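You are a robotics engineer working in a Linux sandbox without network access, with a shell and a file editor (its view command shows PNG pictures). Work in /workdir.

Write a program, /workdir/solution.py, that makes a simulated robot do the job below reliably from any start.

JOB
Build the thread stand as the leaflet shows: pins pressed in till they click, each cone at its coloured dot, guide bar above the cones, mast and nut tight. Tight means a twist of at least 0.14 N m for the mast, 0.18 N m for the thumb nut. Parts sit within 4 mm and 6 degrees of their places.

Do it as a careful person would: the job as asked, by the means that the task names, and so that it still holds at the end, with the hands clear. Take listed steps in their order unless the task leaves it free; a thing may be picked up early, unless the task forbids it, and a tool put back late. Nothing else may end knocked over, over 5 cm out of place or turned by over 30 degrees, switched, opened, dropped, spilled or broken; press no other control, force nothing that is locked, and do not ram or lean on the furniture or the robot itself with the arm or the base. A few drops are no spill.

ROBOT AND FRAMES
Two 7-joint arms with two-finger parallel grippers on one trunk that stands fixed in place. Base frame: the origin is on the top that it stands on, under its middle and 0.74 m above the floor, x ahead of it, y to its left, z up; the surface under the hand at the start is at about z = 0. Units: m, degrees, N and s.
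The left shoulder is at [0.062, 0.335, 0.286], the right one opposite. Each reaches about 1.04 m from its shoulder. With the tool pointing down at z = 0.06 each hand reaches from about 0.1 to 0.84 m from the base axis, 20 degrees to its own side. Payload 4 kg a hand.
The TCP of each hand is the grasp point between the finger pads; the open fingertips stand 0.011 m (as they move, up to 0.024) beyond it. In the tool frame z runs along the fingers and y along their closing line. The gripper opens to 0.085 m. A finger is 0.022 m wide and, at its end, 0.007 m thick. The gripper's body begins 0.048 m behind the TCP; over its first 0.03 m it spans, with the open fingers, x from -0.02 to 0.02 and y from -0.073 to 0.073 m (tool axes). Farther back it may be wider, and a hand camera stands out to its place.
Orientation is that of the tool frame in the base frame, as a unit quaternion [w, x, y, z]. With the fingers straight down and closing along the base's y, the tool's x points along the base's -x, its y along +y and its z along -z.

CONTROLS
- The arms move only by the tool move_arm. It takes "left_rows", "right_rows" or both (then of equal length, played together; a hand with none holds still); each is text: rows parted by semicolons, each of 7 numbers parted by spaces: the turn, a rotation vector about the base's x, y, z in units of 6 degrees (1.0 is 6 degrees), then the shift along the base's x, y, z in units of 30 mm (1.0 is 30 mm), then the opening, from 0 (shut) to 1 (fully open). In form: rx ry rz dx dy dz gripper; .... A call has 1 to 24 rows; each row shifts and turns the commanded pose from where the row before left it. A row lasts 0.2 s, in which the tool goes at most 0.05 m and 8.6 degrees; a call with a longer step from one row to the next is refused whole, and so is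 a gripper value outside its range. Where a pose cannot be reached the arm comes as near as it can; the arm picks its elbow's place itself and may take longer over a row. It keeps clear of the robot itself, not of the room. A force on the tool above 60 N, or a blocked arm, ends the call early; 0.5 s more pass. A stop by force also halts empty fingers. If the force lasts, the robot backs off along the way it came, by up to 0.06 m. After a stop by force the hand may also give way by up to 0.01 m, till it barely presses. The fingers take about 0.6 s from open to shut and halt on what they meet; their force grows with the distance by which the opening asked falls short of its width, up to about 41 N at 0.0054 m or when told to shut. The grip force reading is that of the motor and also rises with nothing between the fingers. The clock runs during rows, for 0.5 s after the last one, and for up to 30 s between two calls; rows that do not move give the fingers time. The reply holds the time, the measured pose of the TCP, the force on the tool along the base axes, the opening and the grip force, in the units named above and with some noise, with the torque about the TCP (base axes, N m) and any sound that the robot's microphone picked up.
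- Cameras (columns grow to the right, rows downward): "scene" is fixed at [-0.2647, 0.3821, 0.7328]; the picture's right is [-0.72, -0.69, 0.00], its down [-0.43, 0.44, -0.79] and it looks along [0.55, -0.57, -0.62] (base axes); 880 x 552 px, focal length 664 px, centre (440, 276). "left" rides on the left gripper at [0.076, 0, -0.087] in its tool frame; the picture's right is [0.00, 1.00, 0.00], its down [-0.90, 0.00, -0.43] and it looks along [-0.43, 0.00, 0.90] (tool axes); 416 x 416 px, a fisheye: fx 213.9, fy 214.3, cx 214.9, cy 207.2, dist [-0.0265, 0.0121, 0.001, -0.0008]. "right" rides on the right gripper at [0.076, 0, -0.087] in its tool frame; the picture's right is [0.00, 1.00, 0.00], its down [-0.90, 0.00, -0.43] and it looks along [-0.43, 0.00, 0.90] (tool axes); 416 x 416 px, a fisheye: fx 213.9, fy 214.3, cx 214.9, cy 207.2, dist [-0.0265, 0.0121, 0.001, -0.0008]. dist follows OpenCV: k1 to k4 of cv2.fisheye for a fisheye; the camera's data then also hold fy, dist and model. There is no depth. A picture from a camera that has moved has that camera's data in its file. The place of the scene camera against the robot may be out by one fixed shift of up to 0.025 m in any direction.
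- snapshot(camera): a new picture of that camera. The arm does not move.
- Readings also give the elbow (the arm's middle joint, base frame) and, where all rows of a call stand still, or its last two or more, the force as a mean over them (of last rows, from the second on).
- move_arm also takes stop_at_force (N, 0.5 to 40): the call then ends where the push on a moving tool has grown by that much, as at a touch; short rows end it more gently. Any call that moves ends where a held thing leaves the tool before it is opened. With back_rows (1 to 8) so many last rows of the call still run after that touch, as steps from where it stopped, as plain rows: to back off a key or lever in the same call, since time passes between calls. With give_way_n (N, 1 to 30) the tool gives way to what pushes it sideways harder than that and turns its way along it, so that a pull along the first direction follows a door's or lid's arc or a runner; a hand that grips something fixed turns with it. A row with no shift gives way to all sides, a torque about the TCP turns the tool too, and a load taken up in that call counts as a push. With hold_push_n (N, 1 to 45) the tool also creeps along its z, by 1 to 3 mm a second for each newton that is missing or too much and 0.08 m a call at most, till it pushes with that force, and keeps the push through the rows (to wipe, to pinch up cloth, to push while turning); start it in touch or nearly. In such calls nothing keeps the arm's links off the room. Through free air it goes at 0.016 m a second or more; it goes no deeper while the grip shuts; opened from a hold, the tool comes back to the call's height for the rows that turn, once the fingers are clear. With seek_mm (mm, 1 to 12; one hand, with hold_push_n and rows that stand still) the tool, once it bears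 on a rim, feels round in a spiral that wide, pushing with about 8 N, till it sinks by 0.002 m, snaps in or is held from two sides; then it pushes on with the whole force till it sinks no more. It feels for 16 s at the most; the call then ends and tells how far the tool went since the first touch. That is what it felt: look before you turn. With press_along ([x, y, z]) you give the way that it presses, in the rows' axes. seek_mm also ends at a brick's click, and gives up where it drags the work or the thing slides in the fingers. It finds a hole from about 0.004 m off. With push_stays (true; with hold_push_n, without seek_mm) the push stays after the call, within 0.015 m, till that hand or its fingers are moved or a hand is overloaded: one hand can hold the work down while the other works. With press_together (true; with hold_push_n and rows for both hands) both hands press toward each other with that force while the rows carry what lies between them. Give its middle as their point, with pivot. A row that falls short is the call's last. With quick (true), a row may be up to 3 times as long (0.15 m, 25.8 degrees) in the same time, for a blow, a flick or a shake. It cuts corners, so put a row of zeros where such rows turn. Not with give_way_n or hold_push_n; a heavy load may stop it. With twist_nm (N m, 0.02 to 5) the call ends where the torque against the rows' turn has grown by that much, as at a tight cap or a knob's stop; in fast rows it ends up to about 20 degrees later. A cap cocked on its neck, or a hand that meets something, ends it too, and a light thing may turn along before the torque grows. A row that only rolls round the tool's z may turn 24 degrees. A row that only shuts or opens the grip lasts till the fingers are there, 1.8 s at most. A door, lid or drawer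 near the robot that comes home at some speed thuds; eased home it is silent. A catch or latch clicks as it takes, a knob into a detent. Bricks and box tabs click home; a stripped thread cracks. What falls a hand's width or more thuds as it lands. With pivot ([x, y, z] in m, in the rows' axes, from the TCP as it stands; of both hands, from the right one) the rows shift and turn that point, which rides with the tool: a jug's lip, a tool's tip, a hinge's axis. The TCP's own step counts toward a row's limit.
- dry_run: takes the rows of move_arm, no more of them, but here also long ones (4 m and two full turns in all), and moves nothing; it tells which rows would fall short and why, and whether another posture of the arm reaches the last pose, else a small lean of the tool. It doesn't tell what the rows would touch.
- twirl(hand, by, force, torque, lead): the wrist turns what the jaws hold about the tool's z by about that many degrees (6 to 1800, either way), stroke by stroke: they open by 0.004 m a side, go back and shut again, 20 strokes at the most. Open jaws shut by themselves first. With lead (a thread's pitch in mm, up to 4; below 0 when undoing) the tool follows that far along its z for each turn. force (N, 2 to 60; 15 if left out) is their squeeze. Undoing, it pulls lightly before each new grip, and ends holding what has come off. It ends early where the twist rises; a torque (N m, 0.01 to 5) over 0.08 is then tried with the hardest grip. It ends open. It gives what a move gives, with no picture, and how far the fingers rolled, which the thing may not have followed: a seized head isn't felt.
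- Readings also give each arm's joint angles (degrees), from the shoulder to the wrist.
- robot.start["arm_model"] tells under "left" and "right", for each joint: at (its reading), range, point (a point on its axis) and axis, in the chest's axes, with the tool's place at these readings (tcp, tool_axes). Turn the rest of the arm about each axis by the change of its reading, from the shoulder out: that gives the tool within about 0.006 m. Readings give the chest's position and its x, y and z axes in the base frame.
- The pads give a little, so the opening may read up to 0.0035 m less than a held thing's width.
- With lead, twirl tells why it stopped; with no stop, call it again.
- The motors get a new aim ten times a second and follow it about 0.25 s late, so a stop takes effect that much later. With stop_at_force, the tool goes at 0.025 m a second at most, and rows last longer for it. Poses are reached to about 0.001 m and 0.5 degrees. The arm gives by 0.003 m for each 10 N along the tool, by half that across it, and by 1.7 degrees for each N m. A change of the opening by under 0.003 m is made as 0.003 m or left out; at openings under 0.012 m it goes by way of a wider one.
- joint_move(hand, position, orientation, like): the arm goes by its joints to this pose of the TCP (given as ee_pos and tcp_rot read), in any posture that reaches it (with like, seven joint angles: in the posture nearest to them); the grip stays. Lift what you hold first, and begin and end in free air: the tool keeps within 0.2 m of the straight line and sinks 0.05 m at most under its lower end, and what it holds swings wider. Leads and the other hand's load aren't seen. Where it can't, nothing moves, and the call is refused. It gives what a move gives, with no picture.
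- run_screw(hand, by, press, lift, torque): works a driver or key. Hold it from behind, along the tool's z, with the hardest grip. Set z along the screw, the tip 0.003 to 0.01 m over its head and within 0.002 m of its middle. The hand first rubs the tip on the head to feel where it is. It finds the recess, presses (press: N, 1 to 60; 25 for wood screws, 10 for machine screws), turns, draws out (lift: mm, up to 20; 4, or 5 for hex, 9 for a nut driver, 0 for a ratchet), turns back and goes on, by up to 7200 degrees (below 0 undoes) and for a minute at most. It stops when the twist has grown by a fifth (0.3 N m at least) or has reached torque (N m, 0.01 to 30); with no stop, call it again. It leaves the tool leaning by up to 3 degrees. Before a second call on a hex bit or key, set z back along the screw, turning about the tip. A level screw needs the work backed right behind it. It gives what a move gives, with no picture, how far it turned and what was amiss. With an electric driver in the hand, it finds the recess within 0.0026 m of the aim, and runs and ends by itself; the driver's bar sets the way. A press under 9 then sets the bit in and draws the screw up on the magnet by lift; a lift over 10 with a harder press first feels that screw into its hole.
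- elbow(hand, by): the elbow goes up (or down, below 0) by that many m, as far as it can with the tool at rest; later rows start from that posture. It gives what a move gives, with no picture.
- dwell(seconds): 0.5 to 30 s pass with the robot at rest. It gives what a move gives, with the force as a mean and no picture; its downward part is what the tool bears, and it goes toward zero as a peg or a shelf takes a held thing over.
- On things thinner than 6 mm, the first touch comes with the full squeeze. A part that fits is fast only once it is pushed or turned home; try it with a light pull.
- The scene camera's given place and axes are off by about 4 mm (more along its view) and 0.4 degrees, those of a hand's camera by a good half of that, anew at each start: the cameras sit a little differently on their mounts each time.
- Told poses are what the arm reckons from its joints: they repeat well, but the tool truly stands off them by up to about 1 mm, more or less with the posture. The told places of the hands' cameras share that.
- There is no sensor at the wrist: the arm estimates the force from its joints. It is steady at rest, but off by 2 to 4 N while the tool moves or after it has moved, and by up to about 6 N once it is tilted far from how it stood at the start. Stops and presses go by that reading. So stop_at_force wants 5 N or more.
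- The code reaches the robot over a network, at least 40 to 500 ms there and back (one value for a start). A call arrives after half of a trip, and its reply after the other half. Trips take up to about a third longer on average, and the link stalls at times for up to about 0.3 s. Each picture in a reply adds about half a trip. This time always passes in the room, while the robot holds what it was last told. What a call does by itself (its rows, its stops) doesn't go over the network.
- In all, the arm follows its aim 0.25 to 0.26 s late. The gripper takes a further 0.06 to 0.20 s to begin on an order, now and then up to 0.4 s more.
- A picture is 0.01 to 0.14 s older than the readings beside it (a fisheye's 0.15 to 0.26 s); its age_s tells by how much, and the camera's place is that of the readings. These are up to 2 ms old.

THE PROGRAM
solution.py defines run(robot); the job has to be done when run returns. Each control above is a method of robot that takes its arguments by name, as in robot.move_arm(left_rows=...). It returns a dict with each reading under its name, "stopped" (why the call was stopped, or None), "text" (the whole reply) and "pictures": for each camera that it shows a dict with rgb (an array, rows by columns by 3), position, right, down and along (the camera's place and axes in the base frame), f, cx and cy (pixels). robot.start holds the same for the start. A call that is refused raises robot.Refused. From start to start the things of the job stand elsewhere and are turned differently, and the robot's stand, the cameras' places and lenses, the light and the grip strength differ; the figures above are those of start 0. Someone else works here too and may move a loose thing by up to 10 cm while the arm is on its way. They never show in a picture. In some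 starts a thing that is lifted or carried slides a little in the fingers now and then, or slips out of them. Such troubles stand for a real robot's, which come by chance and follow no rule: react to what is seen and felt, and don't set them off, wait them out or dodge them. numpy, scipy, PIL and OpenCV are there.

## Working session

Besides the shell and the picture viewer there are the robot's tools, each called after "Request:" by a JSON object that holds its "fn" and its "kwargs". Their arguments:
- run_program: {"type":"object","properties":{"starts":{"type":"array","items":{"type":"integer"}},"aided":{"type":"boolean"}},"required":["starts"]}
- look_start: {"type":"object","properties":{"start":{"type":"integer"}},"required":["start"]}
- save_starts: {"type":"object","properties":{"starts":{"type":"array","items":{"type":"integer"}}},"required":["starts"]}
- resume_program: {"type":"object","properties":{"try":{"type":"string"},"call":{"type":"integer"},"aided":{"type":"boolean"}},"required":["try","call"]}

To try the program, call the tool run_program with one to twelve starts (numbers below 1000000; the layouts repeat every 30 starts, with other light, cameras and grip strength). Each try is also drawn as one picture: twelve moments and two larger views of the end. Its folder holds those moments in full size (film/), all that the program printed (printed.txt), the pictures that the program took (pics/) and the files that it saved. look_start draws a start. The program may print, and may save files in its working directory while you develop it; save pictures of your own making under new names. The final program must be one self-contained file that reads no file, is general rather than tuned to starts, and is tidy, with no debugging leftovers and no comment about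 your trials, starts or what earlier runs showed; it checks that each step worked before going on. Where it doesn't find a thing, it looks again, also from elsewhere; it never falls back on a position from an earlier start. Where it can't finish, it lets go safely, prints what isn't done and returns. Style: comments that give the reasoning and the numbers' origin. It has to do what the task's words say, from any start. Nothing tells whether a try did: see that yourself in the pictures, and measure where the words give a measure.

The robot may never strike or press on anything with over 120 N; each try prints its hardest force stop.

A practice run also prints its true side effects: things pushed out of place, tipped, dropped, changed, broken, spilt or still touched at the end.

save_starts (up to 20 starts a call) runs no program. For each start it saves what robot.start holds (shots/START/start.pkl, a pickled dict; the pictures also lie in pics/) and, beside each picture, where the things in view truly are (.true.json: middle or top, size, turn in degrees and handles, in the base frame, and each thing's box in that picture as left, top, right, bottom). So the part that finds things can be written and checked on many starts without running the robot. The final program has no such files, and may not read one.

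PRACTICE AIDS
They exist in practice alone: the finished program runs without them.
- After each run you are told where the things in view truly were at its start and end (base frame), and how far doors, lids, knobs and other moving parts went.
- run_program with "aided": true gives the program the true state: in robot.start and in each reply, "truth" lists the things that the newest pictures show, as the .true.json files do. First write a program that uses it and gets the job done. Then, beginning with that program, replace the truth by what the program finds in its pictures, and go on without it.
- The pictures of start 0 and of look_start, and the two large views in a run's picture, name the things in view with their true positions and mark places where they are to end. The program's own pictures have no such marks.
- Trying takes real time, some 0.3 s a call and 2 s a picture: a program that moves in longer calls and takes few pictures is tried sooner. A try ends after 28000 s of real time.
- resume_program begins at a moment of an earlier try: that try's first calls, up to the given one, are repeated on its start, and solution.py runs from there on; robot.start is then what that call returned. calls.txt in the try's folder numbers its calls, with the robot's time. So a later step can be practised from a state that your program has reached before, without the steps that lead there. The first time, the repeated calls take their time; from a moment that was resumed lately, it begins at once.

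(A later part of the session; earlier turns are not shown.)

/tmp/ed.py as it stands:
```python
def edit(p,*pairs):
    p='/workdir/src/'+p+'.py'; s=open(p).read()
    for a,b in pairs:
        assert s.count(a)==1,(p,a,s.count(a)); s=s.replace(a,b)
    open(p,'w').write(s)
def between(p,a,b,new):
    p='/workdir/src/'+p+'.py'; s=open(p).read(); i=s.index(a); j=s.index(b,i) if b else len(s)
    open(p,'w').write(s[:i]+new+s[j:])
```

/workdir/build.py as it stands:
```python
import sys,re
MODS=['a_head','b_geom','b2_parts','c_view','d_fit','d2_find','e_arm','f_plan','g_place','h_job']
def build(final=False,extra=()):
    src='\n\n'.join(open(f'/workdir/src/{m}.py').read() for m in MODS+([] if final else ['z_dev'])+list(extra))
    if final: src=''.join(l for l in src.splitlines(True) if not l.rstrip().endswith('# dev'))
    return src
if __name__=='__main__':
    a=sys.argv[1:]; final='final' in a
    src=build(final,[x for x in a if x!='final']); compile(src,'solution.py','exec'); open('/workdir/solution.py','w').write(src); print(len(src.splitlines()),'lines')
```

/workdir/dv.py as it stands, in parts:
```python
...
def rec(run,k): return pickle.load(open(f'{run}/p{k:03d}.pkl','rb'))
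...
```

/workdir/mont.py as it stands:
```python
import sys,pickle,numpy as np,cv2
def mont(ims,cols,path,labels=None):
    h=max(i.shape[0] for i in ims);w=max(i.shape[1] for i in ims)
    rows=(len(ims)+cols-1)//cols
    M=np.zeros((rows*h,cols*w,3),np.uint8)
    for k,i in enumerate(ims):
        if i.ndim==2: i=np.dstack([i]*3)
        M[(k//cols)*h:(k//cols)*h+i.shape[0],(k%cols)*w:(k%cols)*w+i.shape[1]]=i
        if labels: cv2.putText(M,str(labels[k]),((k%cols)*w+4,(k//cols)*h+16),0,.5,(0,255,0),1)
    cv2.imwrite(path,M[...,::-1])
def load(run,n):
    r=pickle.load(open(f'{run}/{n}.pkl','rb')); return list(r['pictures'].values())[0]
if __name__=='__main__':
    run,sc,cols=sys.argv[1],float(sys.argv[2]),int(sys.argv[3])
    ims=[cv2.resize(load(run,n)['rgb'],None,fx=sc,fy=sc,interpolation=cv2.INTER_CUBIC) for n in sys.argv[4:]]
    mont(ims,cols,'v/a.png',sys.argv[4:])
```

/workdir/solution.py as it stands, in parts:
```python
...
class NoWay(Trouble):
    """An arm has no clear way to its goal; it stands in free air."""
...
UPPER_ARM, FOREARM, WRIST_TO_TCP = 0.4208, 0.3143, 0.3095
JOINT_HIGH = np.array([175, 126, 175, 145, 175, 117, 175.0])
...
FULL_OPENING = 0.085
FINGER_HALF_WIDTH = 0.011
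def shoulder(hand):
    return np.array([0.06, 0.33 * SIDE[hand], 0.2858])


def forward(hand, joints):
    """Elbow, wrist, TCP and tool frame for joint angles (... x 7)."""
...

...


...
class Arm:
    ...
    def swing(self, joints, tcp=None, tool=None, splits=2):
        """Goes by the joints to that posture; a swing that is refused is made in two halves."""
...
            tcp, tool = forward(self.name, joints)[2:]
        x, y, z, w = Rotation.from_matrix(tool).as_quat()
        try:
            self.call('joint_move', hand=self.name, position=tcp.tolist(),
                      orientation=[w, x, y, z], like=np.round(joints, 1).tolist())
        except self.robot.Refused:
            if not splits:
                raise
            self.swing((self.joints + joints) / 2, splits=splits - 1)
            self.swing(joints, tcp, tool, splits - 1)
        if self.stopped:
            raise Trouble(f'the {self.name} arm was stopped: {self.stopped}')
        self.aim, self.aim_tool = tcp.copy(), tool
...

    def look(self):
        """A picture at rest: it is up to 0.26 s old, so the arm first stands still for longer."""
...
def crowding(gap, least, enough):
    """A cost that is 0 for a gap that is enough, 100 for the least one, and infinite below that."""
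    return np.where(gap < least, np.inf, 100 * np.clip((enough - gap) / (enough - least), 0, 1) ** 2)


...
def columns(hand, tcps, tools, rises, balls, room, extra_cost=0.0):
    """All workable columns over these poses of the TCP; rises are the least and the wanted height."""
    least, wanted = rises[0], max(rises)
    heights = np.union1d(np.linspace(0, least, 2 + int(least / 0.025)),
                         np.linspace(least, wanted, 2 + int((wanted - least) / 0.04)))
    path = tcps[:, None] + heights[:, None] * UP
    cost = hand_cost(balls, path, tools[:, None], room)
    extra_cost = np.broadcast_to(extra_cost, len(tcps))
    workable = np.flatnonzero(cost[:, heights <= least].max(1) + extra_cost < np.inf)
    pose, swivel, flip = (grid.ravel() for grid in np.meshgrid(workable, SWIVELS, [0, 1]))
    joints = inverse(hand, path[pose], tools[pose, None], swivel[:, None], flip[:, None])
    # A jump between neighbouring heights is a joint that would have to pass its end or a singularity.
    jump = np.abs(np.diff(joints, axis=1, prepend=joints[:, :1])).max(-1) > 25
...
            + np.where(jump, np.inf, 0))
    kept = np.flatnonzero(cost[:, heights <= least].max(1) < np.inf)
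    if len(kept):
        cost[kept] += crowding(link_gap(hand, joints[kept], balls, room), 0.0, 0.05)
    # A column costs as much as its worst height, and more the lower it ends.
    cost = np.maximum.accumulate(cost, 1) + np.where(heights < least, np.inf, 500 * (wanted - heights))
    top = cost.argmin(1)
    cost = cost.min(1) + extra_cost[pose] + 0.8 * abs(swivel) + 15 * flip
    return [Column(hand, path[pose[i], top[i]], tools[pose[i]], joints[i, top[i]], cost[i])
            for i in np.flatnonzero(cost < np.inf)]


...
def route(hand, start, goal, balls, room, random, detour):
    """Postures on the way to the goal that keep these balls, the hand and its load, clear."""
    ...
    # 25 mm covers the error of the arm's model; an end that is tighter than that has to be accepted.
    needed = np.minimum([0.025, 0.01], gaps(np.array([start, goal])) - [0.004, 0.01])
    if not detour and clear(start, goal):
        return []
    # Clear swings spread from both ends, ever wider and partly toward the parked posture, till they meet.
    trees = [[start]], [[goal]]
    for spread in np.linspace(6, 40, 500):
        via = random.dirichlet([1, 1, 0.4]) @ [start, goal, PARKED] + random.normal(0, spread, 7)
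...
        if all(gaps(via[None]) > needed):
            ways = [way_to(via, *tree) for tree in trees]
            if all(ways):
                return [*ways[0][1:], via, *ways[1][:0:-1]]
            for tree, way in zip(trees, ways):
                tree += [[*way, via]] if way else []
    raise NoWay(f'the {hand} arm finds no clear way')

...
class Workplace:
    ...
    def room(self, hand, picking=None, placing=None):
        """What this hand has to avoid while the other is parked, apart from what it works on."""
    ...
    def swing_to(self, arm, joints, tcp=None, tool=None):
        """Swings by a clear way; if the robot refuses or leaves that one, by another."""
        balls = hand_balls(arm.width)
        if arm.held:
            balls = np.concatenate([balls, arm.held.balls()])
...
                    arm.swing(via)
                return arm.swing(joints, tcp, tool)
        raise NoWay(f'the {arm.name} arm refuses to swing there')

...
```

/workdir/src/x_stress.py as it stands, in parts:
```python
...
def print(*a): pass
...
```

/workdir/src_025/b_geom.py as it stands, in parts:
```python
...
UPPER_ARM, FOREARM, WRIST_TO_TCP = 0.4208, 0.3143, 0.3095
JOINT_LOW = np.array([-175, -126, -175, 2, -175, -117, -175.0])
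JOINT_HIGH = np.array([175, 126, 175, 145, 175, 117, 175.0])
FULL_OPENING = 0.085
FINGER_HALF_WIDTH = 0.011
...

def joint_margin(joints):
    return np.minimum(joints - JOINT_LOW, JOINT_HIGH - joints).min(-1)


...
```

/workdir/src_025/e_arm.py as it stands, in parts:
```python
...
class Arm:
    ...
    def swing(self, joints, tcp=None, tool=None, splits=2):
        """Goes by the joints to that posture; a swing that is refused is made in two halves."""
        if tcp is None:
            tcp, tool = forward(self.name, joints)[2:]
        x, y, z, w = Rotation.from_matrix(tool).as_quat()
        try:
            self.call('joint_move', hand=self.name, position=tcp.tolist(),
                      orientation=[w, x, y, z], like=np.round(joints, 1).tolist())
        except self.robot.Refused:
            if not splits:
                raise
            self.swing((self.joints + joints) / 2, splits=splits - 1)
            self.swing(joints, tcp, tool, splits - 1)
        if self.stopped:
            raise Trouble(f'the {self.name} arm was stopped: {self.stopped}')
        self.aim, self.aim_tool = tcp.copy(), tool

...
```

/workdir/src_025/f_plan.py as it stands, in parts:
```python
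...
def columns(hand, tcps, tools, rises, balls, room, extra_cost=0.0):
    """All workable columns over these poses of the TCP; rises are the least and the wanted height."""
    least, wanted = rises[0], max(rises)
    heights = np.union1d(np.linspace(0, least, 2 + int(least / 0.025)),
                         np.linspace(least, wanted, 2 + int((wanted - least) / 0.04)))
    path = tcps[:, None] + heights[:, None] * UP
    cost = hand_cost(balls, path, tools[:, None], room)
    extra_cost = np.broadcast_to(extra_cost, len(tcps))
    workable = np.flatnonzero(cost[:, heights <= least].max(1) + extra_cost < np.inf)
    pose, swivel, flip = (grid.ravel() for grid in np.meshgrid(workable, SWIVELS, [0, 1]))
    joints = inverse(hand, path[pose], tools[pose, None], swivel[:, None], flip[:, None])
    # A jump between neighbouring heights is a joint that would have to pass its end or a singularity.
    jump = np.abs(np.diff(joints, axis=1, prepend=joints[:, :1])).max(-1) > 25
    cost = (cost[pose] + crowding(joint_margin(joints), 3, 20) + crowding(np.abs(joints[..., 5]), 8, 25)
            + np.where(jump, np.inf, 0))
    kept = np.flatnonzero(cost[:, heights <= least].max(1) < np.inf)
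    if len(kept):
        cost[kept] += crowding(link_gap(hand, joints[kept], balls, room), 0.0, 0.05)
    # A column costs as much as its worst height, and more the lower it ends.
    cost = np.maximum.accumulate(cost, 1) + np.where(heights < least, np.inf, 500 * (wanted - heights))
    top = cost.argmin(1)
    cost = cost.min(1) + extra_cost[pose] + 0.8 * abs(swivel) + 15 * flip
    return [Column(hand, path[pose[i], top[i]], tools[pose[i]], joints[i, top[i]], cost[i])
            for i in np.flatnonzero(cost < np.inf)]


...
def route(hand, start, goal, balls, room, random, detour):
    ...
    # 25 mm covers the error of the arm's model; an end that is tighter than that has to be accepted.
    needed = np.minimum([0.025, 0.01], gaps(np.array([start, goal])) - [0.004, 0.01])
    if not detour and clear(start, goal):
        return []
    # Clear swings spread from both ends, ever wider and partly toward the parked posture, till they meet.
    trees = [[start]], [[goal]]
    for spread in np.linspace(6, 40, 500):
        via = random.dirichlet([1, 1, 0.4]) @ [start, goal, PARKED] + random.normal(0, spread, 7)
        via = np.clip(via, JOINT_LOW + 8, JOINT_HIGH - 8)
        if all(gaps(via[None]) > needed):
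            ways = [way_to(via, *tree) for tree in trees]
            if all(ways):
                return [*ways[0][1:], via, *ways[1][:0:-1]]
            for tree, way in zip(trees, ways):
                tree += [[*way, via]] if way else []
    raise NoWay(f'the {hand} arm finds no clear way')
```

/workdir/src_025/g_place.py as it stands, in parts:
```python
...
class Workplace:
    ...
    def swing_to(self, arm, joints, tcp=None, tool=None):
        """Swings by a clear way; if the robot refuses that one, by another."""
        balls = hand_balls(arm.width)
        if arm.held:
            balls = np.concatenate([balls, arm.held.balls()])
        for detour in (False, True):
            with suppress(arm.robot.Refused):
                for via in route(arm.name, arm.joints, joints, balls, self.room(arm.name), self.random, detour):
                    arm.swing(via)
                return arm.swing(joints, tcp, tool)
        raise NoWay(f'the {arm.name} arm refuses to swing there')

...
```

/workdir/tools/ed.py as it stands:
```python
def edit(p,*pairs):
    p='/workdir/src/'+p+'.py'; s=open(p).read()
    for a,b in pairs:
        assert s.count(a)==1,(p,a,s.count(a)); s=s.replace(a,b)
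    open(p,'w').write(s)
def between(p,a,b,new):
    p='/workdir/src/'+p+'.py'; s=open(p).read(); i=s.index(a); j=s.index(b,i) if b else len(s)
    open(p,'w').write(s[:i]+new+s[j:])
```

```bash
cd /workdir && cat > /tmp/e1.py <<'E'
import sys; sys.path.insert(0,'/tmp')
from ed import *
edit('b_geom',
("""JOINT_LOW = np.array([-175, -126, -175, 2, -175, -117, -175.0])
JOINT_HIGH = np.array([175, 126, 175, 145, 175, 117, 175.0])
""","""JOINT_HIGH = np.array([175, 126, 175, 145, 175, 117, 175.0])
# The left arm is not to turn outward by more than 65 degrees: the wall is only 0.2 m from its shoulder.
JOINT_LOW = {'left': np.array([-65, -126, -175, 2, -175, -117, -175.0]),
             'right': np.array([-175, -126, -175, 2, -175, -117, -175.0])}
"""),
("""def joint_margin(joints):
    return np.minimum(joints - JOINT_LOW, JOINT_HIGH""","""def joint_margin(hand, joints):
    return np.minimum(joints - JOINT_LOW[hand], JOINT_HIGH"""))
edit('f_plan',
("""    cost = (cost[pose] + crowding(joint_margin(joints), 3, 20) + crowding""","""    cost = (cost[pose] + crowding(joint_margin(hand, joints), 3, 20) + crowding"""),
("JOINT_LOW + 8","JOINT_LOW[hand] + 8"))
edit('e_arm',
("""        if tcp is None:
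            tcp, tool = forward(self.name, joints)[2:]
""","""        in_passing = tcp is None
        if in_passing:
            tcp, tool = forward(self.name, joints)[2:]
"""),
("""        self.aim, self.aim_tool = tcp.copy(), tool

    def look""","""        self.aim, self.aim_tool = tcp.copy(), tool
        # The way on was only checked from the planned posture, which the robot is free to change.
        if in_passing and np.abs(self.joints - joints).max() > 20:
            raise NoWay(f'the {self.name} arm took another posture')

    def look"""))
edit('g_place',
('''if the robot refuses that one, by another."""''','''if the robot refuses or leaves that one, by another."""'''),
("""        for detour in (False, True):
            with suppress(arm.robot.Refused):
                for via in route(arm.name, arm.joints, joints, balls, self.room(arm.name), self.random, detour):
""","""        for detour in (False, True, True):
            vias = route(arm.name, arm.joints, joints, balls, self.room(arm.name), self.random, detour)
            with suppress(arm.robot.Refused, NoWay):
                for via in vias:
"""))
E
python3 /tmp/e1.py && python3 build.py && grep -n "JOINT_LOW\|joint_margin" solution.py; for s in 136 137 144; do python3 st.py "030_start$s" | cut -c1-170 | tail -42; done
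```

```text
2472 lines
119:JOINT_LOW = {'left': np.array([-65, -126, -175, 2, -175, -117, -175.0]),
173:def joint_margin(hand, joints):
174:    return np.minimum(joints - JOINT_LOW[hand], JOINT_HIGH - joints).min(-1)
1467:    cost = (cost[pose] + crowding(joint_margin(hand, joints), 3, 20) + crowding(np.abs(joints[..., 5]), 8, 25)
1572:        via = np.clip(via, JOINT_LOW[hand] + 8, JOINT_HIGH - 8)
   pin at 4: #634 p125 note inspect mast 0.59789973 [ 0.3451 -0.2255  0.0114] 88 91
   pin at 4: #643 p128 note inspect pin 0.062191825 [ 0.3202 -0.2949  0.0782] 0 0
   pin at 4: #652 p131 note inspect pin 0.11684176 [ 0.3138 -0.1709  0.004 ] 90 93
   pin at 4: #666 p134 note inspect pin 0.09263425 [-0.0304  0.2604  0.076 ] 44 -144
   pin at 4: #666 p134 TROUBLE no loose pin is in view
   pin at 4: #705 p146 note inspect mast 0.6092517 [ 0.3446 -0.2237  0.0114] 88 91
   pin at 4: #713 p148 note inspect pin 0.34500903 [ 0.6798 -0.7178  0.004 ] 90 90
   pin at 4: #713 p148 TROUBLE no hand gets at the pin
   pin at 4: #750 p160 note inspect mast 0.5769331 [ 0.3451 -0.2237  0.0114] 88 91
   pin at 4: #760 p163 note inspect pin 0.09014905 [ 0.3182 -0.2613  0.0653] 62 108
   pin at 4: #773 p166 note inspect pin 0.11301821 [-0.0729  0.2851  0.0613] 72 -99
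   pin at 4: #773 p166 note noway left [ 150.  -28.  -11.  126.   -5.   81. -139.]
   pin at 4: #786 p169 note inspect pin 0.15983567 [-0.0056  0.3844  0.0716] 58 -101
   pin at 4: #786 p169 TROUBLE no loose pin is in view
   pin at 4: #826 p181 note inspect mast 0.5523896 [ 0.3453 -0.2249  0.0114] 88 91
   pin at 4: #836 p184 note inspect pin 0.11674929 [ 0.3771 -0.3151  0.0813] 0 0
   pin at 4: #847 p187 note inspect pin 0.13510776 [ 0.324  -0.2042  0.0782] 0 0
   pin at 4: #864 p190 note inspect pin 0.086930566 [-0.038   0.312   0.0871] 0 0
   pin at 4: #864 p190 TROUBLE no loose pin is in view
   pin at 4: #902 p202 note inspect mast 0.6224243 [ 0.3446 -0.224   0.0114] 88 91
   pin at 4: #911 p205 note inspect pin 0.12560695 [ 0.3276 -0.352   0.0827] 0 0
   pin at 4: #922 p208 note inspect pin 0.09378424 [-0.0469  0.2713  0.048 ] 0 0
   pin at 4: #933 p211 note inspect pin 0.16381817 [ 0.2922 -0.1727  0.048 ] 0 0
   pin at 4: #933 p211 TROUBLE no loose pin is in view
   pin at 4: #934 p212 note GAVE UP the pin at socket 4 failed 6 times
   seat at 3: #981 p217 note FAULT [ 0.094 -0.099  0.189] 8
   seat at 3: #984 p217 TROUBLE the part slipped out of the fingers
   seat at 3: #1023 p229 note inspect mast 0.58307 [ 0.3448 -0.224   0.0114] 88 91
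   seat at 3: #1034 p232 note inspect pin 0.41862893 [ 0.0836 -0.1502  0.004 ] 90 46
   seat at 3: #1045 p235 note inspect seat 0.5650732 [ 0.0929 -0.1     0.0065] 0 0
   seat at 3: #1057 p238 note inspect cap 0.38457814 [ 0.1151 -0.3038  0.008 ] 0 0
   seat at 3: 4 touches 26.6 27.0 27.4 15.6
   seat at 1: 4 touches 27.2 26.9 28.2 16.2
   yellow cone at 2: #1169 p247 note FAULT [ 0.22  -0.328  0.189] 3
   yellow cone at 2: #1172 p247 TROUBLE the part slipped out of the fingers
   yellow cone at 2: #1211 p259 note inspect mast 0.60804063 [ 0.3451 -0.2249  0.0114] 88 91
   yellow cone at 2: #1222 p262 note inspect pin 0.5252454 [ 0.0829 -0.1513  0.004 ] 90 44
   yellow cone at 2: #1233 p265 note inspect cone 0.6460361 [ 0.1344 -0.1764  0.019 ] 95 -47
   yellow cone at 2: #1233 p265 note relay cone 115 left lean -20 65 upright 75 to [ 0.386  -0.458   0.2544]
   yellow cone at 2: #1249 p266 note down -0.0001 10 [-1.5  1.2  0.3]
   yellow cone at 2: #1263 p269 note inspect cone 0.7261104 [ 0.3879 -0.4684  0.031 ] 0 0
   nut: #1449 p293 note END 12
   pin at 4: #909 p209 note noway left [ 155.  -21.    0.  124.    0.   78. -133.]
   pin at 4: #909 p209 note noway left [ 144.  -11.    0.  136.    0.   56. -153.]
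   pin at 4: #912 p210 note inspect pin 0.21926773 [-0.1187  0.2976  0.0587] 0 0
   pin at 4: #925 p213 note inspect pin 0.21669118 [0.1816 0.0182 0.0684] 0 0
   pin at 4: #939 p216 note inspect pin 0.10821772 [0.0918 0.1602 0.004 ] 90 88
   pin at 4: #939 p216 TROUBLE no loose pin is in view
   pin at 4: #976 p228 note inspect pin 0.09591202 [-0.0769  0.1982  0.004 ] 90 90
   pin at 4: #988 p231 note inspect pin 0.17546861 [0.1729 0.0398 0.004 ] 90 140
   pin at 4: #996 p233 note noway left [-132.  -16.   35.  136.   11.   57.  111.]
   pin at 4: #1001 p234 note inspect pin 0.1327989 [-0.0678  0.2836  0.0791] 0 0
   pin at 4: #1001 p234 TROUBLE no loose pin is in view
   pin at 4: #1002 p235 note GAVE UP the pin at socket 4 failed 6 times
   seat at 2: 2 touches 27.9 17.9
   seat at 3: #1052 p240 TROUBLE the seat is no longer where it was
   seat at 3: #1092 p252 note inspect pin 0.16178323 [ 0.1416 -0.0618  0.004 ] 90 113
   seat at 3: #1103 p255 note inspect pin 0.19632192 [ 0.208  -0.0084  0.0653] 0 0
   seat at 3: #1112 p258 note inspect pin 0.09427319 [0.2318 0.0498 0.004 ] 90 62
   seat at 3: #1122 p261 note inspect seat 0.7654757 [ 0.1222 -0.0438  0.0065] 0 0
   red cone at 1: #1262 p280 early 0.1409
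   red cone at 1: 4 touches 140 140 140 56.5
   bar: #1396 p294 note FAULT [ 0.376 -0.279  0.158] 11
   bar: #1399 p294 TROUBLE the part slipped out of the fingers
   bar: #1440 p306 note inspect pin 0.1273793 [ 0.3413 -0.2862  0.048 ] 0 0
   bar: #1449 p309 note inspect pin 0.1310839 [ 0.1929 -0.4218  0.048 ] 0 0
   bar: #1458 p312 note inspect pin 0.08555362 [ 0.38   -0.3742  0.004 ] 90 88
   bar: #1502 p319 note skew 0.4776
   nut: #1515 p320 note FAULT [0.485 0.093 0.21 ] 11
   nut: #1518 p320 TROUBLE the part slipped out of the fingers
   nut: #1554 p331 note noway left [ 141.  -13.    0.  137.    0.   56. -136.]
   nut: #1557 p332 note inspect pin 0.10237918 [-0.0491  0.2591  0.048 ] 0 0
   nut: #1570 p335 note inspect pin 0.25947717 [ 0.2027 -0.0196  0.048 ] 0 0
   nut: #1581 p338 note inspect pin 0.09108732 [0.2291 0.0516 0.004 ] 90 70
   nut: #1588 p340 note inspect nut 0.40983373 [0.6284 0.0958 0.0213] 0 0
   nut: #1588 p340 note relay nut 72 left lean -36 -36 upright -36 to [0.418  0.0977 0.2501]
   nut: #1595 p341 TROUBLE the nut is no longer where it was
   nut: #1634 p352 note inspect pin 0.0884465 [-0.1078  0.422   0.048 ] 0 0
   nut: #1650 p355 note inspect pin 0.32502133 [ 0.5562 -0.7191  0.004 ] 90 1
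   nut: #1662 p358 note inspect nut 0.47798 [0.6324 0.094  0.008 ] 0 0
   nut: #1662 p358 note relay nut 73 left lean -24 -24 upright -24 to [0.414  0.1194 0.2506]
   nut: #1678 p359 note down 0.0 0 [ 0.6  1.1 -0.1]
   nut: #1753 p369 note skew 3.0056
   nut: #1753 p369 note END 15
   pin at 4: #574 p117 note noway left [ 65.  30.   0.  98.   0.  52. 148.]
   pin at 4: #585 p120 note inspect pin 0.15925662 [ 0.2558 -0.1638  0.048 ] 0 0
   pin at 4: #589 p121 note noway left [-116.  -13.   48.  133.   12.   56. -136.]
   pin at 4: #599 p123 note inspect pin 0.099172615 [-0.0798  0.3042  0.0644] 0 0
   pin at 4: #599 p123 TROUBLE no loose pin is in view
   pin at 4: #637 p135 note inspect pin 0.1869348 [ 0.226  -0.1611  0.0711] 0 0
   pin at 4: #647 p138 note inspect pin 0.22518718 [ 0.3547 -0.4791  0.0431] 38 166
   pin at 4: #656 p141 note inspect pin 0.31241873 [ 0.5264 -0.7187  0.004 ] 90 0
   pin at 4: #656 p141 note nudge [ 0.5264 -0.7187  0.004 ] 0 right 110.7272 [ 0.045 -0.02   0.   ]
   pin at 4: #674 p144 note inspect pin 0.27952096 [ 0.5268 -0.7184  0.004 ] 90 0
   pin at 4: #682 p145 TROUBLE the fingers did not close on the pin
   pin at 4: #683 p146 note GAVE UP the pin at socket 4 failed 6 times
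   seat at 2: 4 touches 25.8 26.2 27.4 15.6
   seat at 1: #778 p155 note FAULT [0.196 0.115 0.168] 14
   seat at 1: #781 p155 TROUBLE the part slipped out of the fingers
   seat at 1: #820 p167 note inspect pin 0.13200754 [0.2236 0.1318 0.048 ] 0 0
   seat at 1: #829 p170 note inspect pin 0.09844974 [0.1598 0.112  0.004 ] 90 33
   seat at 1: #839 p173 note inspect pin 0.118962936 [ 0.3038 -0.0882  0.0827] 0 0
   seat at 1: #849 p176 note inspect seat 0.75042397 [0.1953 0.1109 0.0065] 0 0
   cap at 2: #989 p193 note FAULT [ 0.294 -0.016  0.151] 7
   cap at 2: #992 p193 TROUBLE the part slipped out of the fingers
   cap at 2: #1029 p205 note inspect pin 0.19395493 [ 0.2582 -0.1327  0.0236] 90 96
   cap at 2: #1039 p208 note inspect pin 0.25055704 [ 0.2729 -0.0869  0.048 ] 0 0
   cap at 2: #1056 p211 note inspect pin 0.28112447 [-0.0596 -0.0182  0.0622] 0 0
   cap at 2: #1067 p214 note inspect cap 0.52838105 [ 0.2911 -0.0407  0.008 ] 0 0
   bar: #1172 p227 note FAULT [ 0.38  -0.261  0.189] 6
   bar: #1175 p227 TROUBLE the part slipped out of the fingers
   bar: #1217 p239 note inspect pin 0.22425711 [ 0.2504 -0.1351  0.048 ] 84 -86
   bar: #1232 p242 note inspect pin 0.11067962 [-0.056  -0.32    0.0738] 0 0
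   bar: #1242 p245 note inspect pin 0.11880372 [ 0.3364 -0.4622  0.048 ] 0 0
   bar: #1283 p252 note skew 0.0339
   nut: #1296 p253 note FAULT [ 0.451 -0.012  0.213] 2
   nut: #1299 p253 TROUBLE the part slipped out of the fingers
   nut: #1341 p265 note inspect pin 0.13806795 [ 0.244  -0.0871  0.0258] 62 40
   nut: #1352 p268 note inspect pin 0.24803701 [ 0.2133 -0.13    0.0649] 0 0
   nut: #1364 p271 note inspect pin 0.07302112 [-0.0778  0.1971  0.004 ] 90 91
   nut: #1375 p274 note inspect nut 0.76981765 [ 0.4222 -0.0356  0.008 ] 0 0
   nut: #1442 p284 note skew 0.6791
   nut: #1442 p284 note before [('thread', -85.0), ('guide ', -84.0), ('mast', 164.0)]
   nut: #1466 p288 note skew -4.1451
   nut: #1466 p288 note after [('thread', -85.0), ('guide ', -89.0), ('mast', 163.0)]
   nut: #1466 p288 note END 15
```

```bash
cd /workdir && cat dv.py dv2.py dv3.py src/x_resume.py | cut -c1-260; for s in 136 137 144; do python3 st.py "030_start$s" | grep "pin at" | grep -v "noway\|inspect mast" | cut -c1-130 | head -32; echo; done
```

```text
import pickle,glob,sys,os,numpy as np,cv2
from mont import mont
def recs(run): return [pickle.load(open(f,'rb')) for f in sorted(glob.glob(f'{run}/p[0-9][0-9][0-9].pkl'))]
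def rec(run,k): return pickle.load(open(f'{run}/p{k:03d}.pkl','rb'))
def lib(*mods):
    g={}; exec(compile(''.join(open(f'/workdir/src/{m}.py').read()+'\n\n' for m in mods),'lib','exec'),g); g.setdefault('dbg',lambda *a:None); return g
def view(g,r,cam=None):
    h=r['hand']; w,x,y,z=r['read'][h+'_tcp_rot']; own=cam is None; cam=cam or g['Camera']()
    v=g['View'](cam,r['pic'],np.array(r['read'][h+'_ee_pos']),g['Rotation'].from_quat([x,y,z,w]).as_matrix(),r['read'][h+'_width']); v.tag=r['tag']; v.hand=h; v.truth=r['truth']
    if own: cam.learn_wood([v])
    return v
def run_views(g,run):
    cams={h:g['Camera']() for h in ('left','right')}; V=[view(g,r,cams[r['hand']]) for r in recs(run)]
    for h,c in cams.items():
        px=[v for v in V if v.hand==h and v.tag=='survey']
        if px: c.learn_wood(px)
    return V,cams
PAL={'wood':(190,140,80),'white':(255,255,255),'grey':(130,130,130),'black':(0,0,0),'purple':(160,0,200),'red':(255,0,0),'yellow':(255,255,0),'green':(0,200,0),'blue':(0,60,255)}
def classes(v): return (sum(v.colours[k][...,None]*np.array(c) for k,c in PAL.items())*np.where(v.free_depth>1,1,.35)[...,None]).astype(np.uint8)
def shot_views(g,s):
    d=pickle.load(open(f'/workdir/shots/{s}/start.pkl','rb')); out=[]
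    for h in ('left','right'):
        out.append(view(g,dict(pic=d['pictures'][h],hand=h,read=d,tag=f'{s}{h[0]}',truth=None)))
    return out
def truth(s):
    import json; th={}
    for c in ['scene','left','right']:
        for t in json.load(open(f'/workdir/shots/{s%30}/pics/000_{c}.true.json'))['things']: th[(t['name'],tuple(t['centre']))]=t
    o={}
    for t in th.values(): o.setdefault(t['name'],[]).append(t)
    return o
SHOTS=sorted(int(s) for s in os.listdir('/workdir/shots'))
if __name__=='__main__':
    run,sc,cols=sys.argv[1],float(sys.argv[2]),int(sys.argv[3]); ks=[int(a) for a in sys.argv[4:]]
    rs=[rec(run,k) for k in ks]
    mont([cv2.resize(r['pic']['rgb'],None,fx=sc,fy=sc,interpolation=cv2.INTER_CUBIC) for r in rs],cols,'v/a.png',[f"{k} {r['tag']}" for k,r in zip(ks,rs)])
import pickle,numpy as np,cv2,glob,re
import dv
from mont import mont
def lib():
    import build
    g={'dbg':lambda *a:None,'note':lambda *a:None,'_quiet':[True]}
    exec(compile('\n\n'.join(open(f'/workdir/src/{m}.py').read() for m in build.MODS),'lib','exec'),g); return g
def load(g,run,pat='.'):
    "yields (k, view, ctx) with calibrated cameras"
    out=[]
    for k,r in enumerate(dv.recs('/workdir/runs/'+run)):
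        if not re.search(pat,r['tag']): continue
        c=pickle.loads(r['ctx']); h=r['hand']; cam=g['Camera'](); cam.mount=c['mount'][h]; cam.wood=c['wood'][h]
        v=dv.view(g,r,cam); v.k=k; v.run=run; v.call=r['call']
        K={n.lower():g[n] for n in 'MAST PIN SEAT CONE CAP BAR NUT'.split()}
        P=lambda p:p and g['Part'](K[p[0]],p[1],p[2],p[3])
        v.base=c['base'] and g['Base'](*c['base']); v.done=[g['Step'](K[s[0]],s[1],s[2]) for s in c['done']]
        v.loose=[P(p) for p in c['loose']]; v.held=P(c['held'][h]); v.leaflet=c['leaflet']; v.kind=K.get(r['tag'].split()[-1]); v.ctx=c
        out.append(v)
    return out
def runs(pat): return sorted(x.split('/')[-1] for x in glob.glob('/workdir/runs/'+pat))
def patch(v,px,half,size=240,marks=(),img=None):
    sc=size/(2*half); M=np.array([[sc,0,size/2-sc*px[0]],[0,sc,size/2-sc*px[1]]])
    im=cv2.warpAffine(v.rgb if img is None else img,M,(size,size),flags=cv2.INTER_CUBIC)
    if img is None: im=np.clip(im*(210/max(np.percentile(im,97),1)),0,255).astype(np.uint8)
    for pts,col in marks:
        for p in np.reshape(pts,(-1,2)): cv2.circle(im,tuple(np.round((M[:,:2]@p+M[:,2])*8).astype(int)),7,col,-1,cv2.LINE_AA,3)
    return im
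def surveys(g,run):
    "groups of survey views, with the cameras' final calibration; .base/.done/.leaflet as the program then had them"
    R=dv.recs('/workdir/runs/'+run); last=pickle.loads(R[-1]['ctx']); V=load(g,run,'^survey'); out=[]
    cams={}
    for h in ('left','right'):
        cams[h]=g['Camera'](); cams[h].mount=last['mount'][h]; cams[h].wood=last['wood'][h]
    for v in V:
        v.camera=cams[v.hand]; v.set_mount(v.camera.mount)
        if out and out[-1][-1].k==v.k-1 and not (out[-1][-1].hand=='left' and v.hand=='right'): out[-1].append(v)
        else: out.append([v])
    for S in out:
        nxt=[r for r in R[S[-1].k+1:] if not r['tag'].startswith(('cal','survey'))]
        c=pickle.loads(nxt[0]['ctx']) if nxt else last
        S[0].base=g['Base'](*c['base']); S[0].leaflet=c['leaflet']
    return out
def true_pins(run):
    t=dv.truth(int(run.split('start')[1]))['spool pin'][0]; c=np.array(t['centre']); a=np.radians(t['yaw']); d=np.array([-np.sin(a),np.cos(a),0]); d=d*-np.sign(d[1])
    return np.array([[c[0],c[1],0]+.05*i*d for i in range(4)])
# views from the pics/ folder of a run of the final build
import json,glob,os,numpy as np,cv2
from dv2 import *
def pviews(g,run,lo=0,hi=9999):
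    cams={h:g['Camera']() for h in ('left','right')}; V=[]
    C=np.array([[0,1,0],[-0.9,0,-0.43],[-0.43,0,0.9]]).T; C/=np.linalg.norm(C,axis=0)
    for f in sorted(glob.glob(f'/workdir/runs/{run}/pics/*t.json'),key=lambda f:int(os.path.basename(f).split('_')[0])):
        n,h=os.path.basename(f)[:-5].split('_'); n=int(n)
        if n==0 or not (n<30 or lo<=n<=hi): continue
        p=json.load(open(f)); p['rgb']=cv2.imread(f[:-4]+'png')[...,::-1].copy()
        A=g['Rotation'].from_matrix(np.column_stack([p['right'],p['down'],p['along']])).as_matrix(); tool=A@C.T
        v=g['View'](cams[h],p,np.array(p['position'])-tool@g['CAMERA_IN_TOOL'],tool,0.085); v.k=n; v.hand=h; V.append(v)
    for h,c in cams.items(): c.learn_wood([v for v in V if v.hand==h and v.k<30 and abs(v.place[2]-.4)<.005])
    return V
import json, glob, os
def old_views(run, cams, hi):
    C = np.array([[0, 1, 0], [-0.9, 0, -0.43], [-0.43, 0, 0.9]]).T; C /= np.linalg.norm(C, axis=0); V = []
    for f in sorted(glob.glob(f'/workdir/runs/{run}/pics/*t.json'), key=lambda f: int(os.path.basename(f).split('_')[0])):
        n, h = os.path.basename(f)[:-5].split('_'); n = int(n)
        if n == 0 or n > hi: continue
        p = json.load(open(f)); p['rgb'] = cv2.imread(f[:-4] + 'png')[..., ::-1].copy()
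        tool = Rotation.from_matrix(np.column_stack([p['right'], p['down'], p['along']])).as_matrix() @ C.T
        v = View(cams[h], p, np.array(p['position']) - tool @ CAMERA_IN_TOOL, tool, 0.085 if abs(p['position'][2] - 0.4) < 0.005 else 0.0); v.k = n; v.hand = h; V.append(v)
    return V
def restore(job, run):
    V = old_views(run, {h: a.camera for h, a in job.arms.items()}, 125); _quiet[0] = True
    S = list(itertools.takewhile(lambda v: v.width, V))
    for h, a in job.arms.items(): a.camera.learn_wood([v for v in S if v.hand == h])
    job.base = find_base(S); close = []
    for h in HANDS:
        st = [[v for v in V if v.hand == h and abs(v.tcp[2] - z) < 0.004][:4] for z in (0.27, 0.14)]; close += st[0] + st[1]
        job.base = calibrate(job.arms[h].camera, st + [[v] for v in S if v.hand == h], job.base)
    colours = dict(zip(SOCKETS, read_dots(close, job.base)))
    job.steps = [Step(MAST), *(Step(kind, along, colours[along] if kind is CONE else '') for kind in (PIN, SEAT, CONE, CAP) for along in sorted(SOCKETS, key=abs)), Step(BAR), Step(NUT)]
    job.take_stock(S); job.surveys = 1; _quiet[0] = False
def run(robot):
    name, n, more, lost = json.load(open('/workdir/resume.json'))
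    robot = Recorder(robot); job = Job(robot); _ctx.append(lambda: dev_ctx(job))
    restore(job, name); job.done = job.steps[:n]; job.finished = set(job.done)
    if more == 'skew':
        globals()['MOST_SKEW'] = 2; job.loose = []; job.step = Step(NUT); job.align_bar(); return job.stand_down()
    orig = job.carry_out; step0 = job.steps[n]
    def first(step):
        job.carry_out = orig; raise Trouble('resumed', Part(step0.kind, np.array(lost), colour=step0.colour))
    job.carry_out = first; globals()['ATTEMPTS'] = 6
    try:
        for step in job.steps[n:n + more]: dbg('=====', str(step)); job.persist(step)
    except Trouble as t: print(t)
    job.stand_down()
   pin at 3: #385 p089 note FAULT [ 0.371 -0.06   0.145] 12
   pin at 3: #388 p089 TROUBLE the part slipped out of the fingers
   pin at 3: #430 p101 note inspect pin 0.61312574 [ 0.4101 -0.0606  0.0329] 88 180
   pin at 4: #531 p113 slide -1.9295
   pin at 4: no click
   pin at 4: #594 p113 note pressed False 0.0105 False [-0.1  0.4 -0.9]
   pin at 4: 9 touches 25.7 26.1 25.5 25.3 24.9
   pin at 4: #595 p113 TROUBLE it is not in its socket
   pin at 4: #643 p128 note inspect pin 0.062191825 [ 0.3202 -0.2949  0.0782] 0 0
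   pin at 4: #652 p131 note inspect pin 0.11684176 [ 0.3138 -0.1709  0.004 ] 90 93
   pin at 4: #666 p134 note inspect pin 0.09263425 [-0.0304  0.2604  0.076 ] 44 -144
   pin at 4: #666 p134 TROUBLE no loose pin is in view
   pin at 4: #713 p148 note inspect pin 0.34500903 [ 0.6798 -0.7178  0.004 ] 90 90
   pin at 4: #713 p148 TROUBLE no hand gets at the pin
   pin at 4: #760 p163 note inspect pin 0.09014905 [ 0.3182 -0.2613  0.0653] 62 108
   pin at 4: #773 p166 note inspect pin 0.11301821 [-0.0729  0.2851  0.0613] 72 -99
   pin at 4: #786 p169 note inspect pin 0.15983567 [-0.0056  0.3844  0.0716] 58 -101
   pin at 4: #786 p169 TROUBLE no loose pin is in view
   pin at 4: #836 p184 note inspect pin 0.11674929 [ 0.3771 -0.3151  0.0813] 0 0
   pin at 4: #847 p187 note inspect pin 0.13510776 [ 0.324  -0.2042  0.0782] 0 0
   pin at 4: #864 p190 note inspect pin 0.086930566 [-0.038   0.312   0.0871] 0 0
   pin at 4: #864 p190 TROUBLE no loose pin is in view
   pin at 4: #911 p205 note inspect pin 0.12560695 [ 0.3276 -0.352   0.0827] 0 0
   pin at 4: #922 p208 note inspect pin 0.09378424 [-0.0469  0.2713  0.048 ] 0 0
   pin at 4: #933 p211 note inspect pin 0.16381817 [ 0.2922 -0.1727  0.048 ] 0 0
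   pin at 4: #933 p211 TROUBLE no loose pin is in view
   pin at 4: #934 p212 note GAVE UP the pin at socket 4 failed 6 times

   pin at 2: #277 p054 note FAULT [ 0.431 -0.264  0.166] 12
   pin at 2: #280 p054 TROUBLE the part slipped out of the fingers
   pin at 2: #318 p066 note inspect pin 0.50868434 [ 0.452  -0.2095  0.0356] 86 -115
   pin at 3: #365 p070 note FAULT [ 0.417 -0.109  0.162] 14
   pin at 3: #368 p070 TROUBLE the part slipped out of the fingers
   pin at 3: #408 p082 note inspect pin 0.3259203 [ 0.4742 -0.1723  0.0258] 72 -120
   pin at 3: #419 p085 note inspect pin 0.26710656 [ 0.4531 -0.2104  0.0364] 86 63
   pin at 3: #428 p088 note inspect pin 0.3932416 [ 0.5018 -0.1167  0.004 ] 90 78
   pin at 3: #428 p088 note forced nudge no hand gets at the pin
   pin at 1: #472 p092 TROUBLE the part slipped out of the fingers
   pin at 1: #513 p104 note inspect pin 0.47729245 [ 0.5007 -0.117   0.004 ] 90 77
   pin at 1: #524 p107 note inspect pin 0.30871955 [ 0.5096 -0.2278  0.004 ] 90 90
   pin at 1: #536 p108 note FAULT [ 0.515 -0.07   0.188] 94
   pin at 1: #539 p108 TROUBLE the part slipped out of the fingers
   pin at 1: #578 p120 note inspect pin 0.29534486 [ 0.4729 -0.111   0.004 ] 90 78
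   pin at 1: #587 p123 note inspect pin 0.046097454 [ 0.4076 -0.0191  0.004 ] 90 123
   pin at 1: #597 p126 note inspect pin 0.22644113 [0.1778 0.0173 0.0662] 0 0
   pin at 1: #607 p129 note inspect pin 0.087866515 [ 0.4396 -0.1384  0.048 ] 0 0
   pin at 1: #624 p131 TROUBLE the part slipped out of the fingers
   pin at 1: #630 p132 note pressed False 0.0111 False [-0.1 -0.2 -1. ]
   pin at 1: #631 p132 TROUBLE it is not in its socket
   pin at 1: #670 p144 note inspect pin 0.23001769 [ 0.2546 -0.021   0.0871] 0 0
   pin at 1: #680 p147 note inspect pin 0.4727 [ 0.3756 -0.0978  0.004 ] 90 49
   pin at 1: #690 p150 note inspect pin 0.16442385 [ 0.358  -0.1193  0.0662] 0 0
   pin at 1: #701 p153 note inspect pin 0.095514916 [ 0.3564 -0.0278  0.052 ] 38 136
   pin at 1: #711 p156 note inspect pin 0.16553424 [0.1802 0.0216 0.048 ] 0 0
   pin at 4: #749 p159 TROUBLE no loose pin is in view
   pin at 4: #780 p168 TROUBLE the left arm was stopped: stopped (left hand): the force on the tool passed its limit at 74 N (the 
   pin at 4: #819 p180 note inspect pin 0.30645534 [ 0.6238 -0.7191  0.004 ] 90 0
   pin at 4: #819 p180 TROUBLE no hand gets at the pin
   pin at 4: #854 p192 note inspect pin 0.09607008 [-0.0736  0.202   0.004 ] 90 90
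   pin at 4: #866 p195 note inspect pin 0.1889578 [0.1804 0.04   0.0116] 88 -36

   pin at 1: #223 p036 note FAULT [ 0.443 -0.149  0.133] 6
   pin at 1: #226 p036 TROUBLE the part slipped out of the fingers
   pin at 1: #266 p048 note inspect pin 0.19627565 [ 0.5078 -0.143   0.004 ] 90 90
   pin at 1: #277 p051 note inspect pin 0.16795878 [ 0.23   -0.1384  0.0889] 0 0
   pin at 1: #323 p053 note inspect pin 0.2790084 [0.0176 0.3564 0.048 ] 0 0
   pin at 4: #364 p056 TROUBLE no hand gets at the pin
   pin at 4: #400 p068 note inspect pin 0.14232357 [ 0.2344 -0.1262  0.004 ] 90 96
   pin at 4: #411 p069 TROUBLE the left arm was stopped: stopped (left hand): the force on the tool passed its limit at 133 N (the
   pin at 4: #452 p081 note inspect pin 0.13137501 [ 0.2302 -0.1402  0.0787] 0 0
   pin at 4: #461 p084 note inspect pin 0.122003995 [ 0.1469 -0.1867  0.048 ] 0 0
   pin at 4: #470 p087 note inspect pin 0.100371264 [ 0.1749 -0.182   0.004 ] 90 88
   pin at 4: #470 p087 TROUBLE no loose pin is in view
   pin at 4: #508 p099 note inspect pin 0.14526114 [-0.1209  0.2456  0.048 ] 0 0
   pin at 4: #519 p102 note inspect pin 0.14285725 [ 0.2367 -0.1271  0.012 ] 90 96
   pin at 4: #529 p105 note inspect pin 0.17621318 [ 0.3229 -0.4522  0.048 ] 0 0
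   pin at 4: #529 p105 TROUBLE no loose pin is in view
   pin at 4: #574 p117 note inspect pin 0.14175376 [-0.0442  0.3998  0.0631] 0 0
   pin at 4: #585 p120 note inspect pin 0.15925662 [ 0.2558 -0.1638  0.048 ] 0 0
   pin at 4: #599 p123 note inspect pin 0.099172615 [-0.0798  0.3042  0.0644] 0 0
   pin at 4: #599 p123 TROUBLE no loose pin is in view
   pin at 4: #637 p135 note inspect pin 0.1869348 [ 0.226  -0.1611  0.0711] 0 0
   pin at 4: #647 p138 note inspect pin 0.22518718 [ 0.3547 -0.4791  0.0431] 38 166
   pin at 4: #656 p141 note inspect pin 0.31241873 [ 0.5264 -0.7187  0.004 ] 90 0
   pin at 4: #656 p141 note nudge [ 0.5264 -0.7187  0.004 ] 0 right 110.7272 [ 0.045 -0.02   0.   ]
   pin at 4: #674 p144 note inspect pin 0.27952096 [ 0.5268 -0.7184  0.004 ] 90 0
   pin at 4: #682 p145 TROUBLE the fingers did not close on the pin
   pin at 4: #683 p146 note GAVE UP the pin at socket 4 failed 6 times
```

```bash
cd /workdir && cat > /tmp/p1.py <<'E'
import sys; sys.path.insert(0,'/workdir')
import dv,numpy as np
for run,ks in (('030_start136',(112,113,118,120,122,124)),('030_start137',(132,136,138,140,142,160,162,165,167)),('030_start144',(36,39,41,43,45,47,60,62,64))):
    print(run)
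    for k in ks:
        r=dv.rec('runs/'+run,k); t=r['truth']; t=t['things'] if isinstance(t,dict) else t
        print(' ',k,r['tag'],[(np.round(x['centre'],3).tolist(),round(x['yaw']),np.round(x['size'],3).tolist()) for x in t if 'pin' in x['name'] and abs(x['centre'][2]-0.064)>0.003])
E
python3 /tmp/p1.py; grep -n "" runs/030_start136/log.txt | sed -n '/#527 /,/#596 /p' | grep -v "move_arm\|dwell\|joint_move" | cut -c1-200 | head -50
```

```text
030_start136
  112 high pin [([0.256, -0.253, 0.262], 6, [0.008, 0.008, 0.096])]
  113 over pin [([0.256, -0.254, 0.138], 6, [0.008, 0.008, 0.096])]
  118 survey [([0.237, -0.262, 0.069], 4, [0.008, 0.008, 0.096])]
  120 survey [([0.237, -0.262, 0.069], 4, [0.008, 0.008, 0.096])]
  122 survey [([0.237, -0.262, 0.069], 4, [0.008, 0.008, 0.096])]
  124 close mast [([0.237, -0.262, 0.069], 4, [0.008, 0.008, 0.096])]
030_start137
  132 trouble [([0.378, -0.097, 0.004], 138, [0.008, 0.008, 0.096])]
  136 survey [([0.378, -0.097, 0.004], 138, [0.008, 0.008, 0.096])]
  138 survey [([0.378, -0.097, 0.004], 138, [0.008, 0.008, 0.096])]
  140 survey [([0.378, -0.097, 0.004], 138, [0.008, 0.008, 0.096])]
  142 close pin [([0.378, -0.097, 0.004], 138, [0.008, 0.008, 0.096])]
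  160 trouble []
  162 survey []
  165 survey []
  167 survey []
030_start144
  36 hover pin []
  39 survey []
  41 survey []
  43 survey []
  45 survey []
  47 close pin []
  60 survey []
  62 survey []
  64 survey []
1030:touch pin [ 0.5317 -1.313  26.0805] [-2.1 -1.4  0.4] False
1031:slide -1.9295
1038:touch pin [ 0.1193 -1.0497 25.5093] [-2.8 -1.6  1.4] False
1045:touch pin [-0.5346 -0.8181 25.4127] [-2.3 -1.9 -1.1] False
1052:touch pin [-0.2307 -0.2997 25.3093] [-1.8 -0.5 -0.5] False
1059:touch pin [ 0.5451 -0.4174 25.216 ] [-1.1 -1.8  0.8] False
1066:touch pin [ 0.3707 -0.6384 25.3555] [-0.8 -0.3 -1. ] False
1073:touch pin [ 0.2451 -0.5174 25.316 ] [-2.  -0.4 -1.2] False
1078:touch pin [-0.3549 -0.4174 24.916 ] [-2.5 -0.5  0. ] False
1080:press 0.0936 [-2.4  0.6  3. ] False
1082:press 0.0934 [-2.8  1.1  5.8] False
1084:press 0.0934 [-2.4 -0.3  8.1] False
1086:press 0.0932 [-2.5 -1.  10.1] False
1088:press 0.0932 [-2.4 -1.  13.4] False
1090:press 0.0931 [-3.3 -0.7 14.2] False
1092:press 0.0927 [-3.7 -0.4 16.7] False
1094:press 0.0924 [-5.   0.  18.4] False
1096:press 0.0913 [-4.9 -0.5 19. ] False
1098:press 0.0885 [-5.4 -1.6 19.7] False
1100:press 0.0866 [-5.7 -2.3 19.4] False
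1102:press 0.0844 [-6.  -1.5 20.1] False
1104:press 0.0822 [-6.2 -2.2 19.2] False
1106:press 0.0811 [-6.3 -2.2 19.4] False
1108:press 0.0783 [-6.2 -2.6 19.2] False
1109:click False
1118:note pressed False 0.0105 False [-0.1  0.4 -0.9]
1120:TROUBLE it is not in its socket
1121:  #596 snap p114 left trouble real=2464
```

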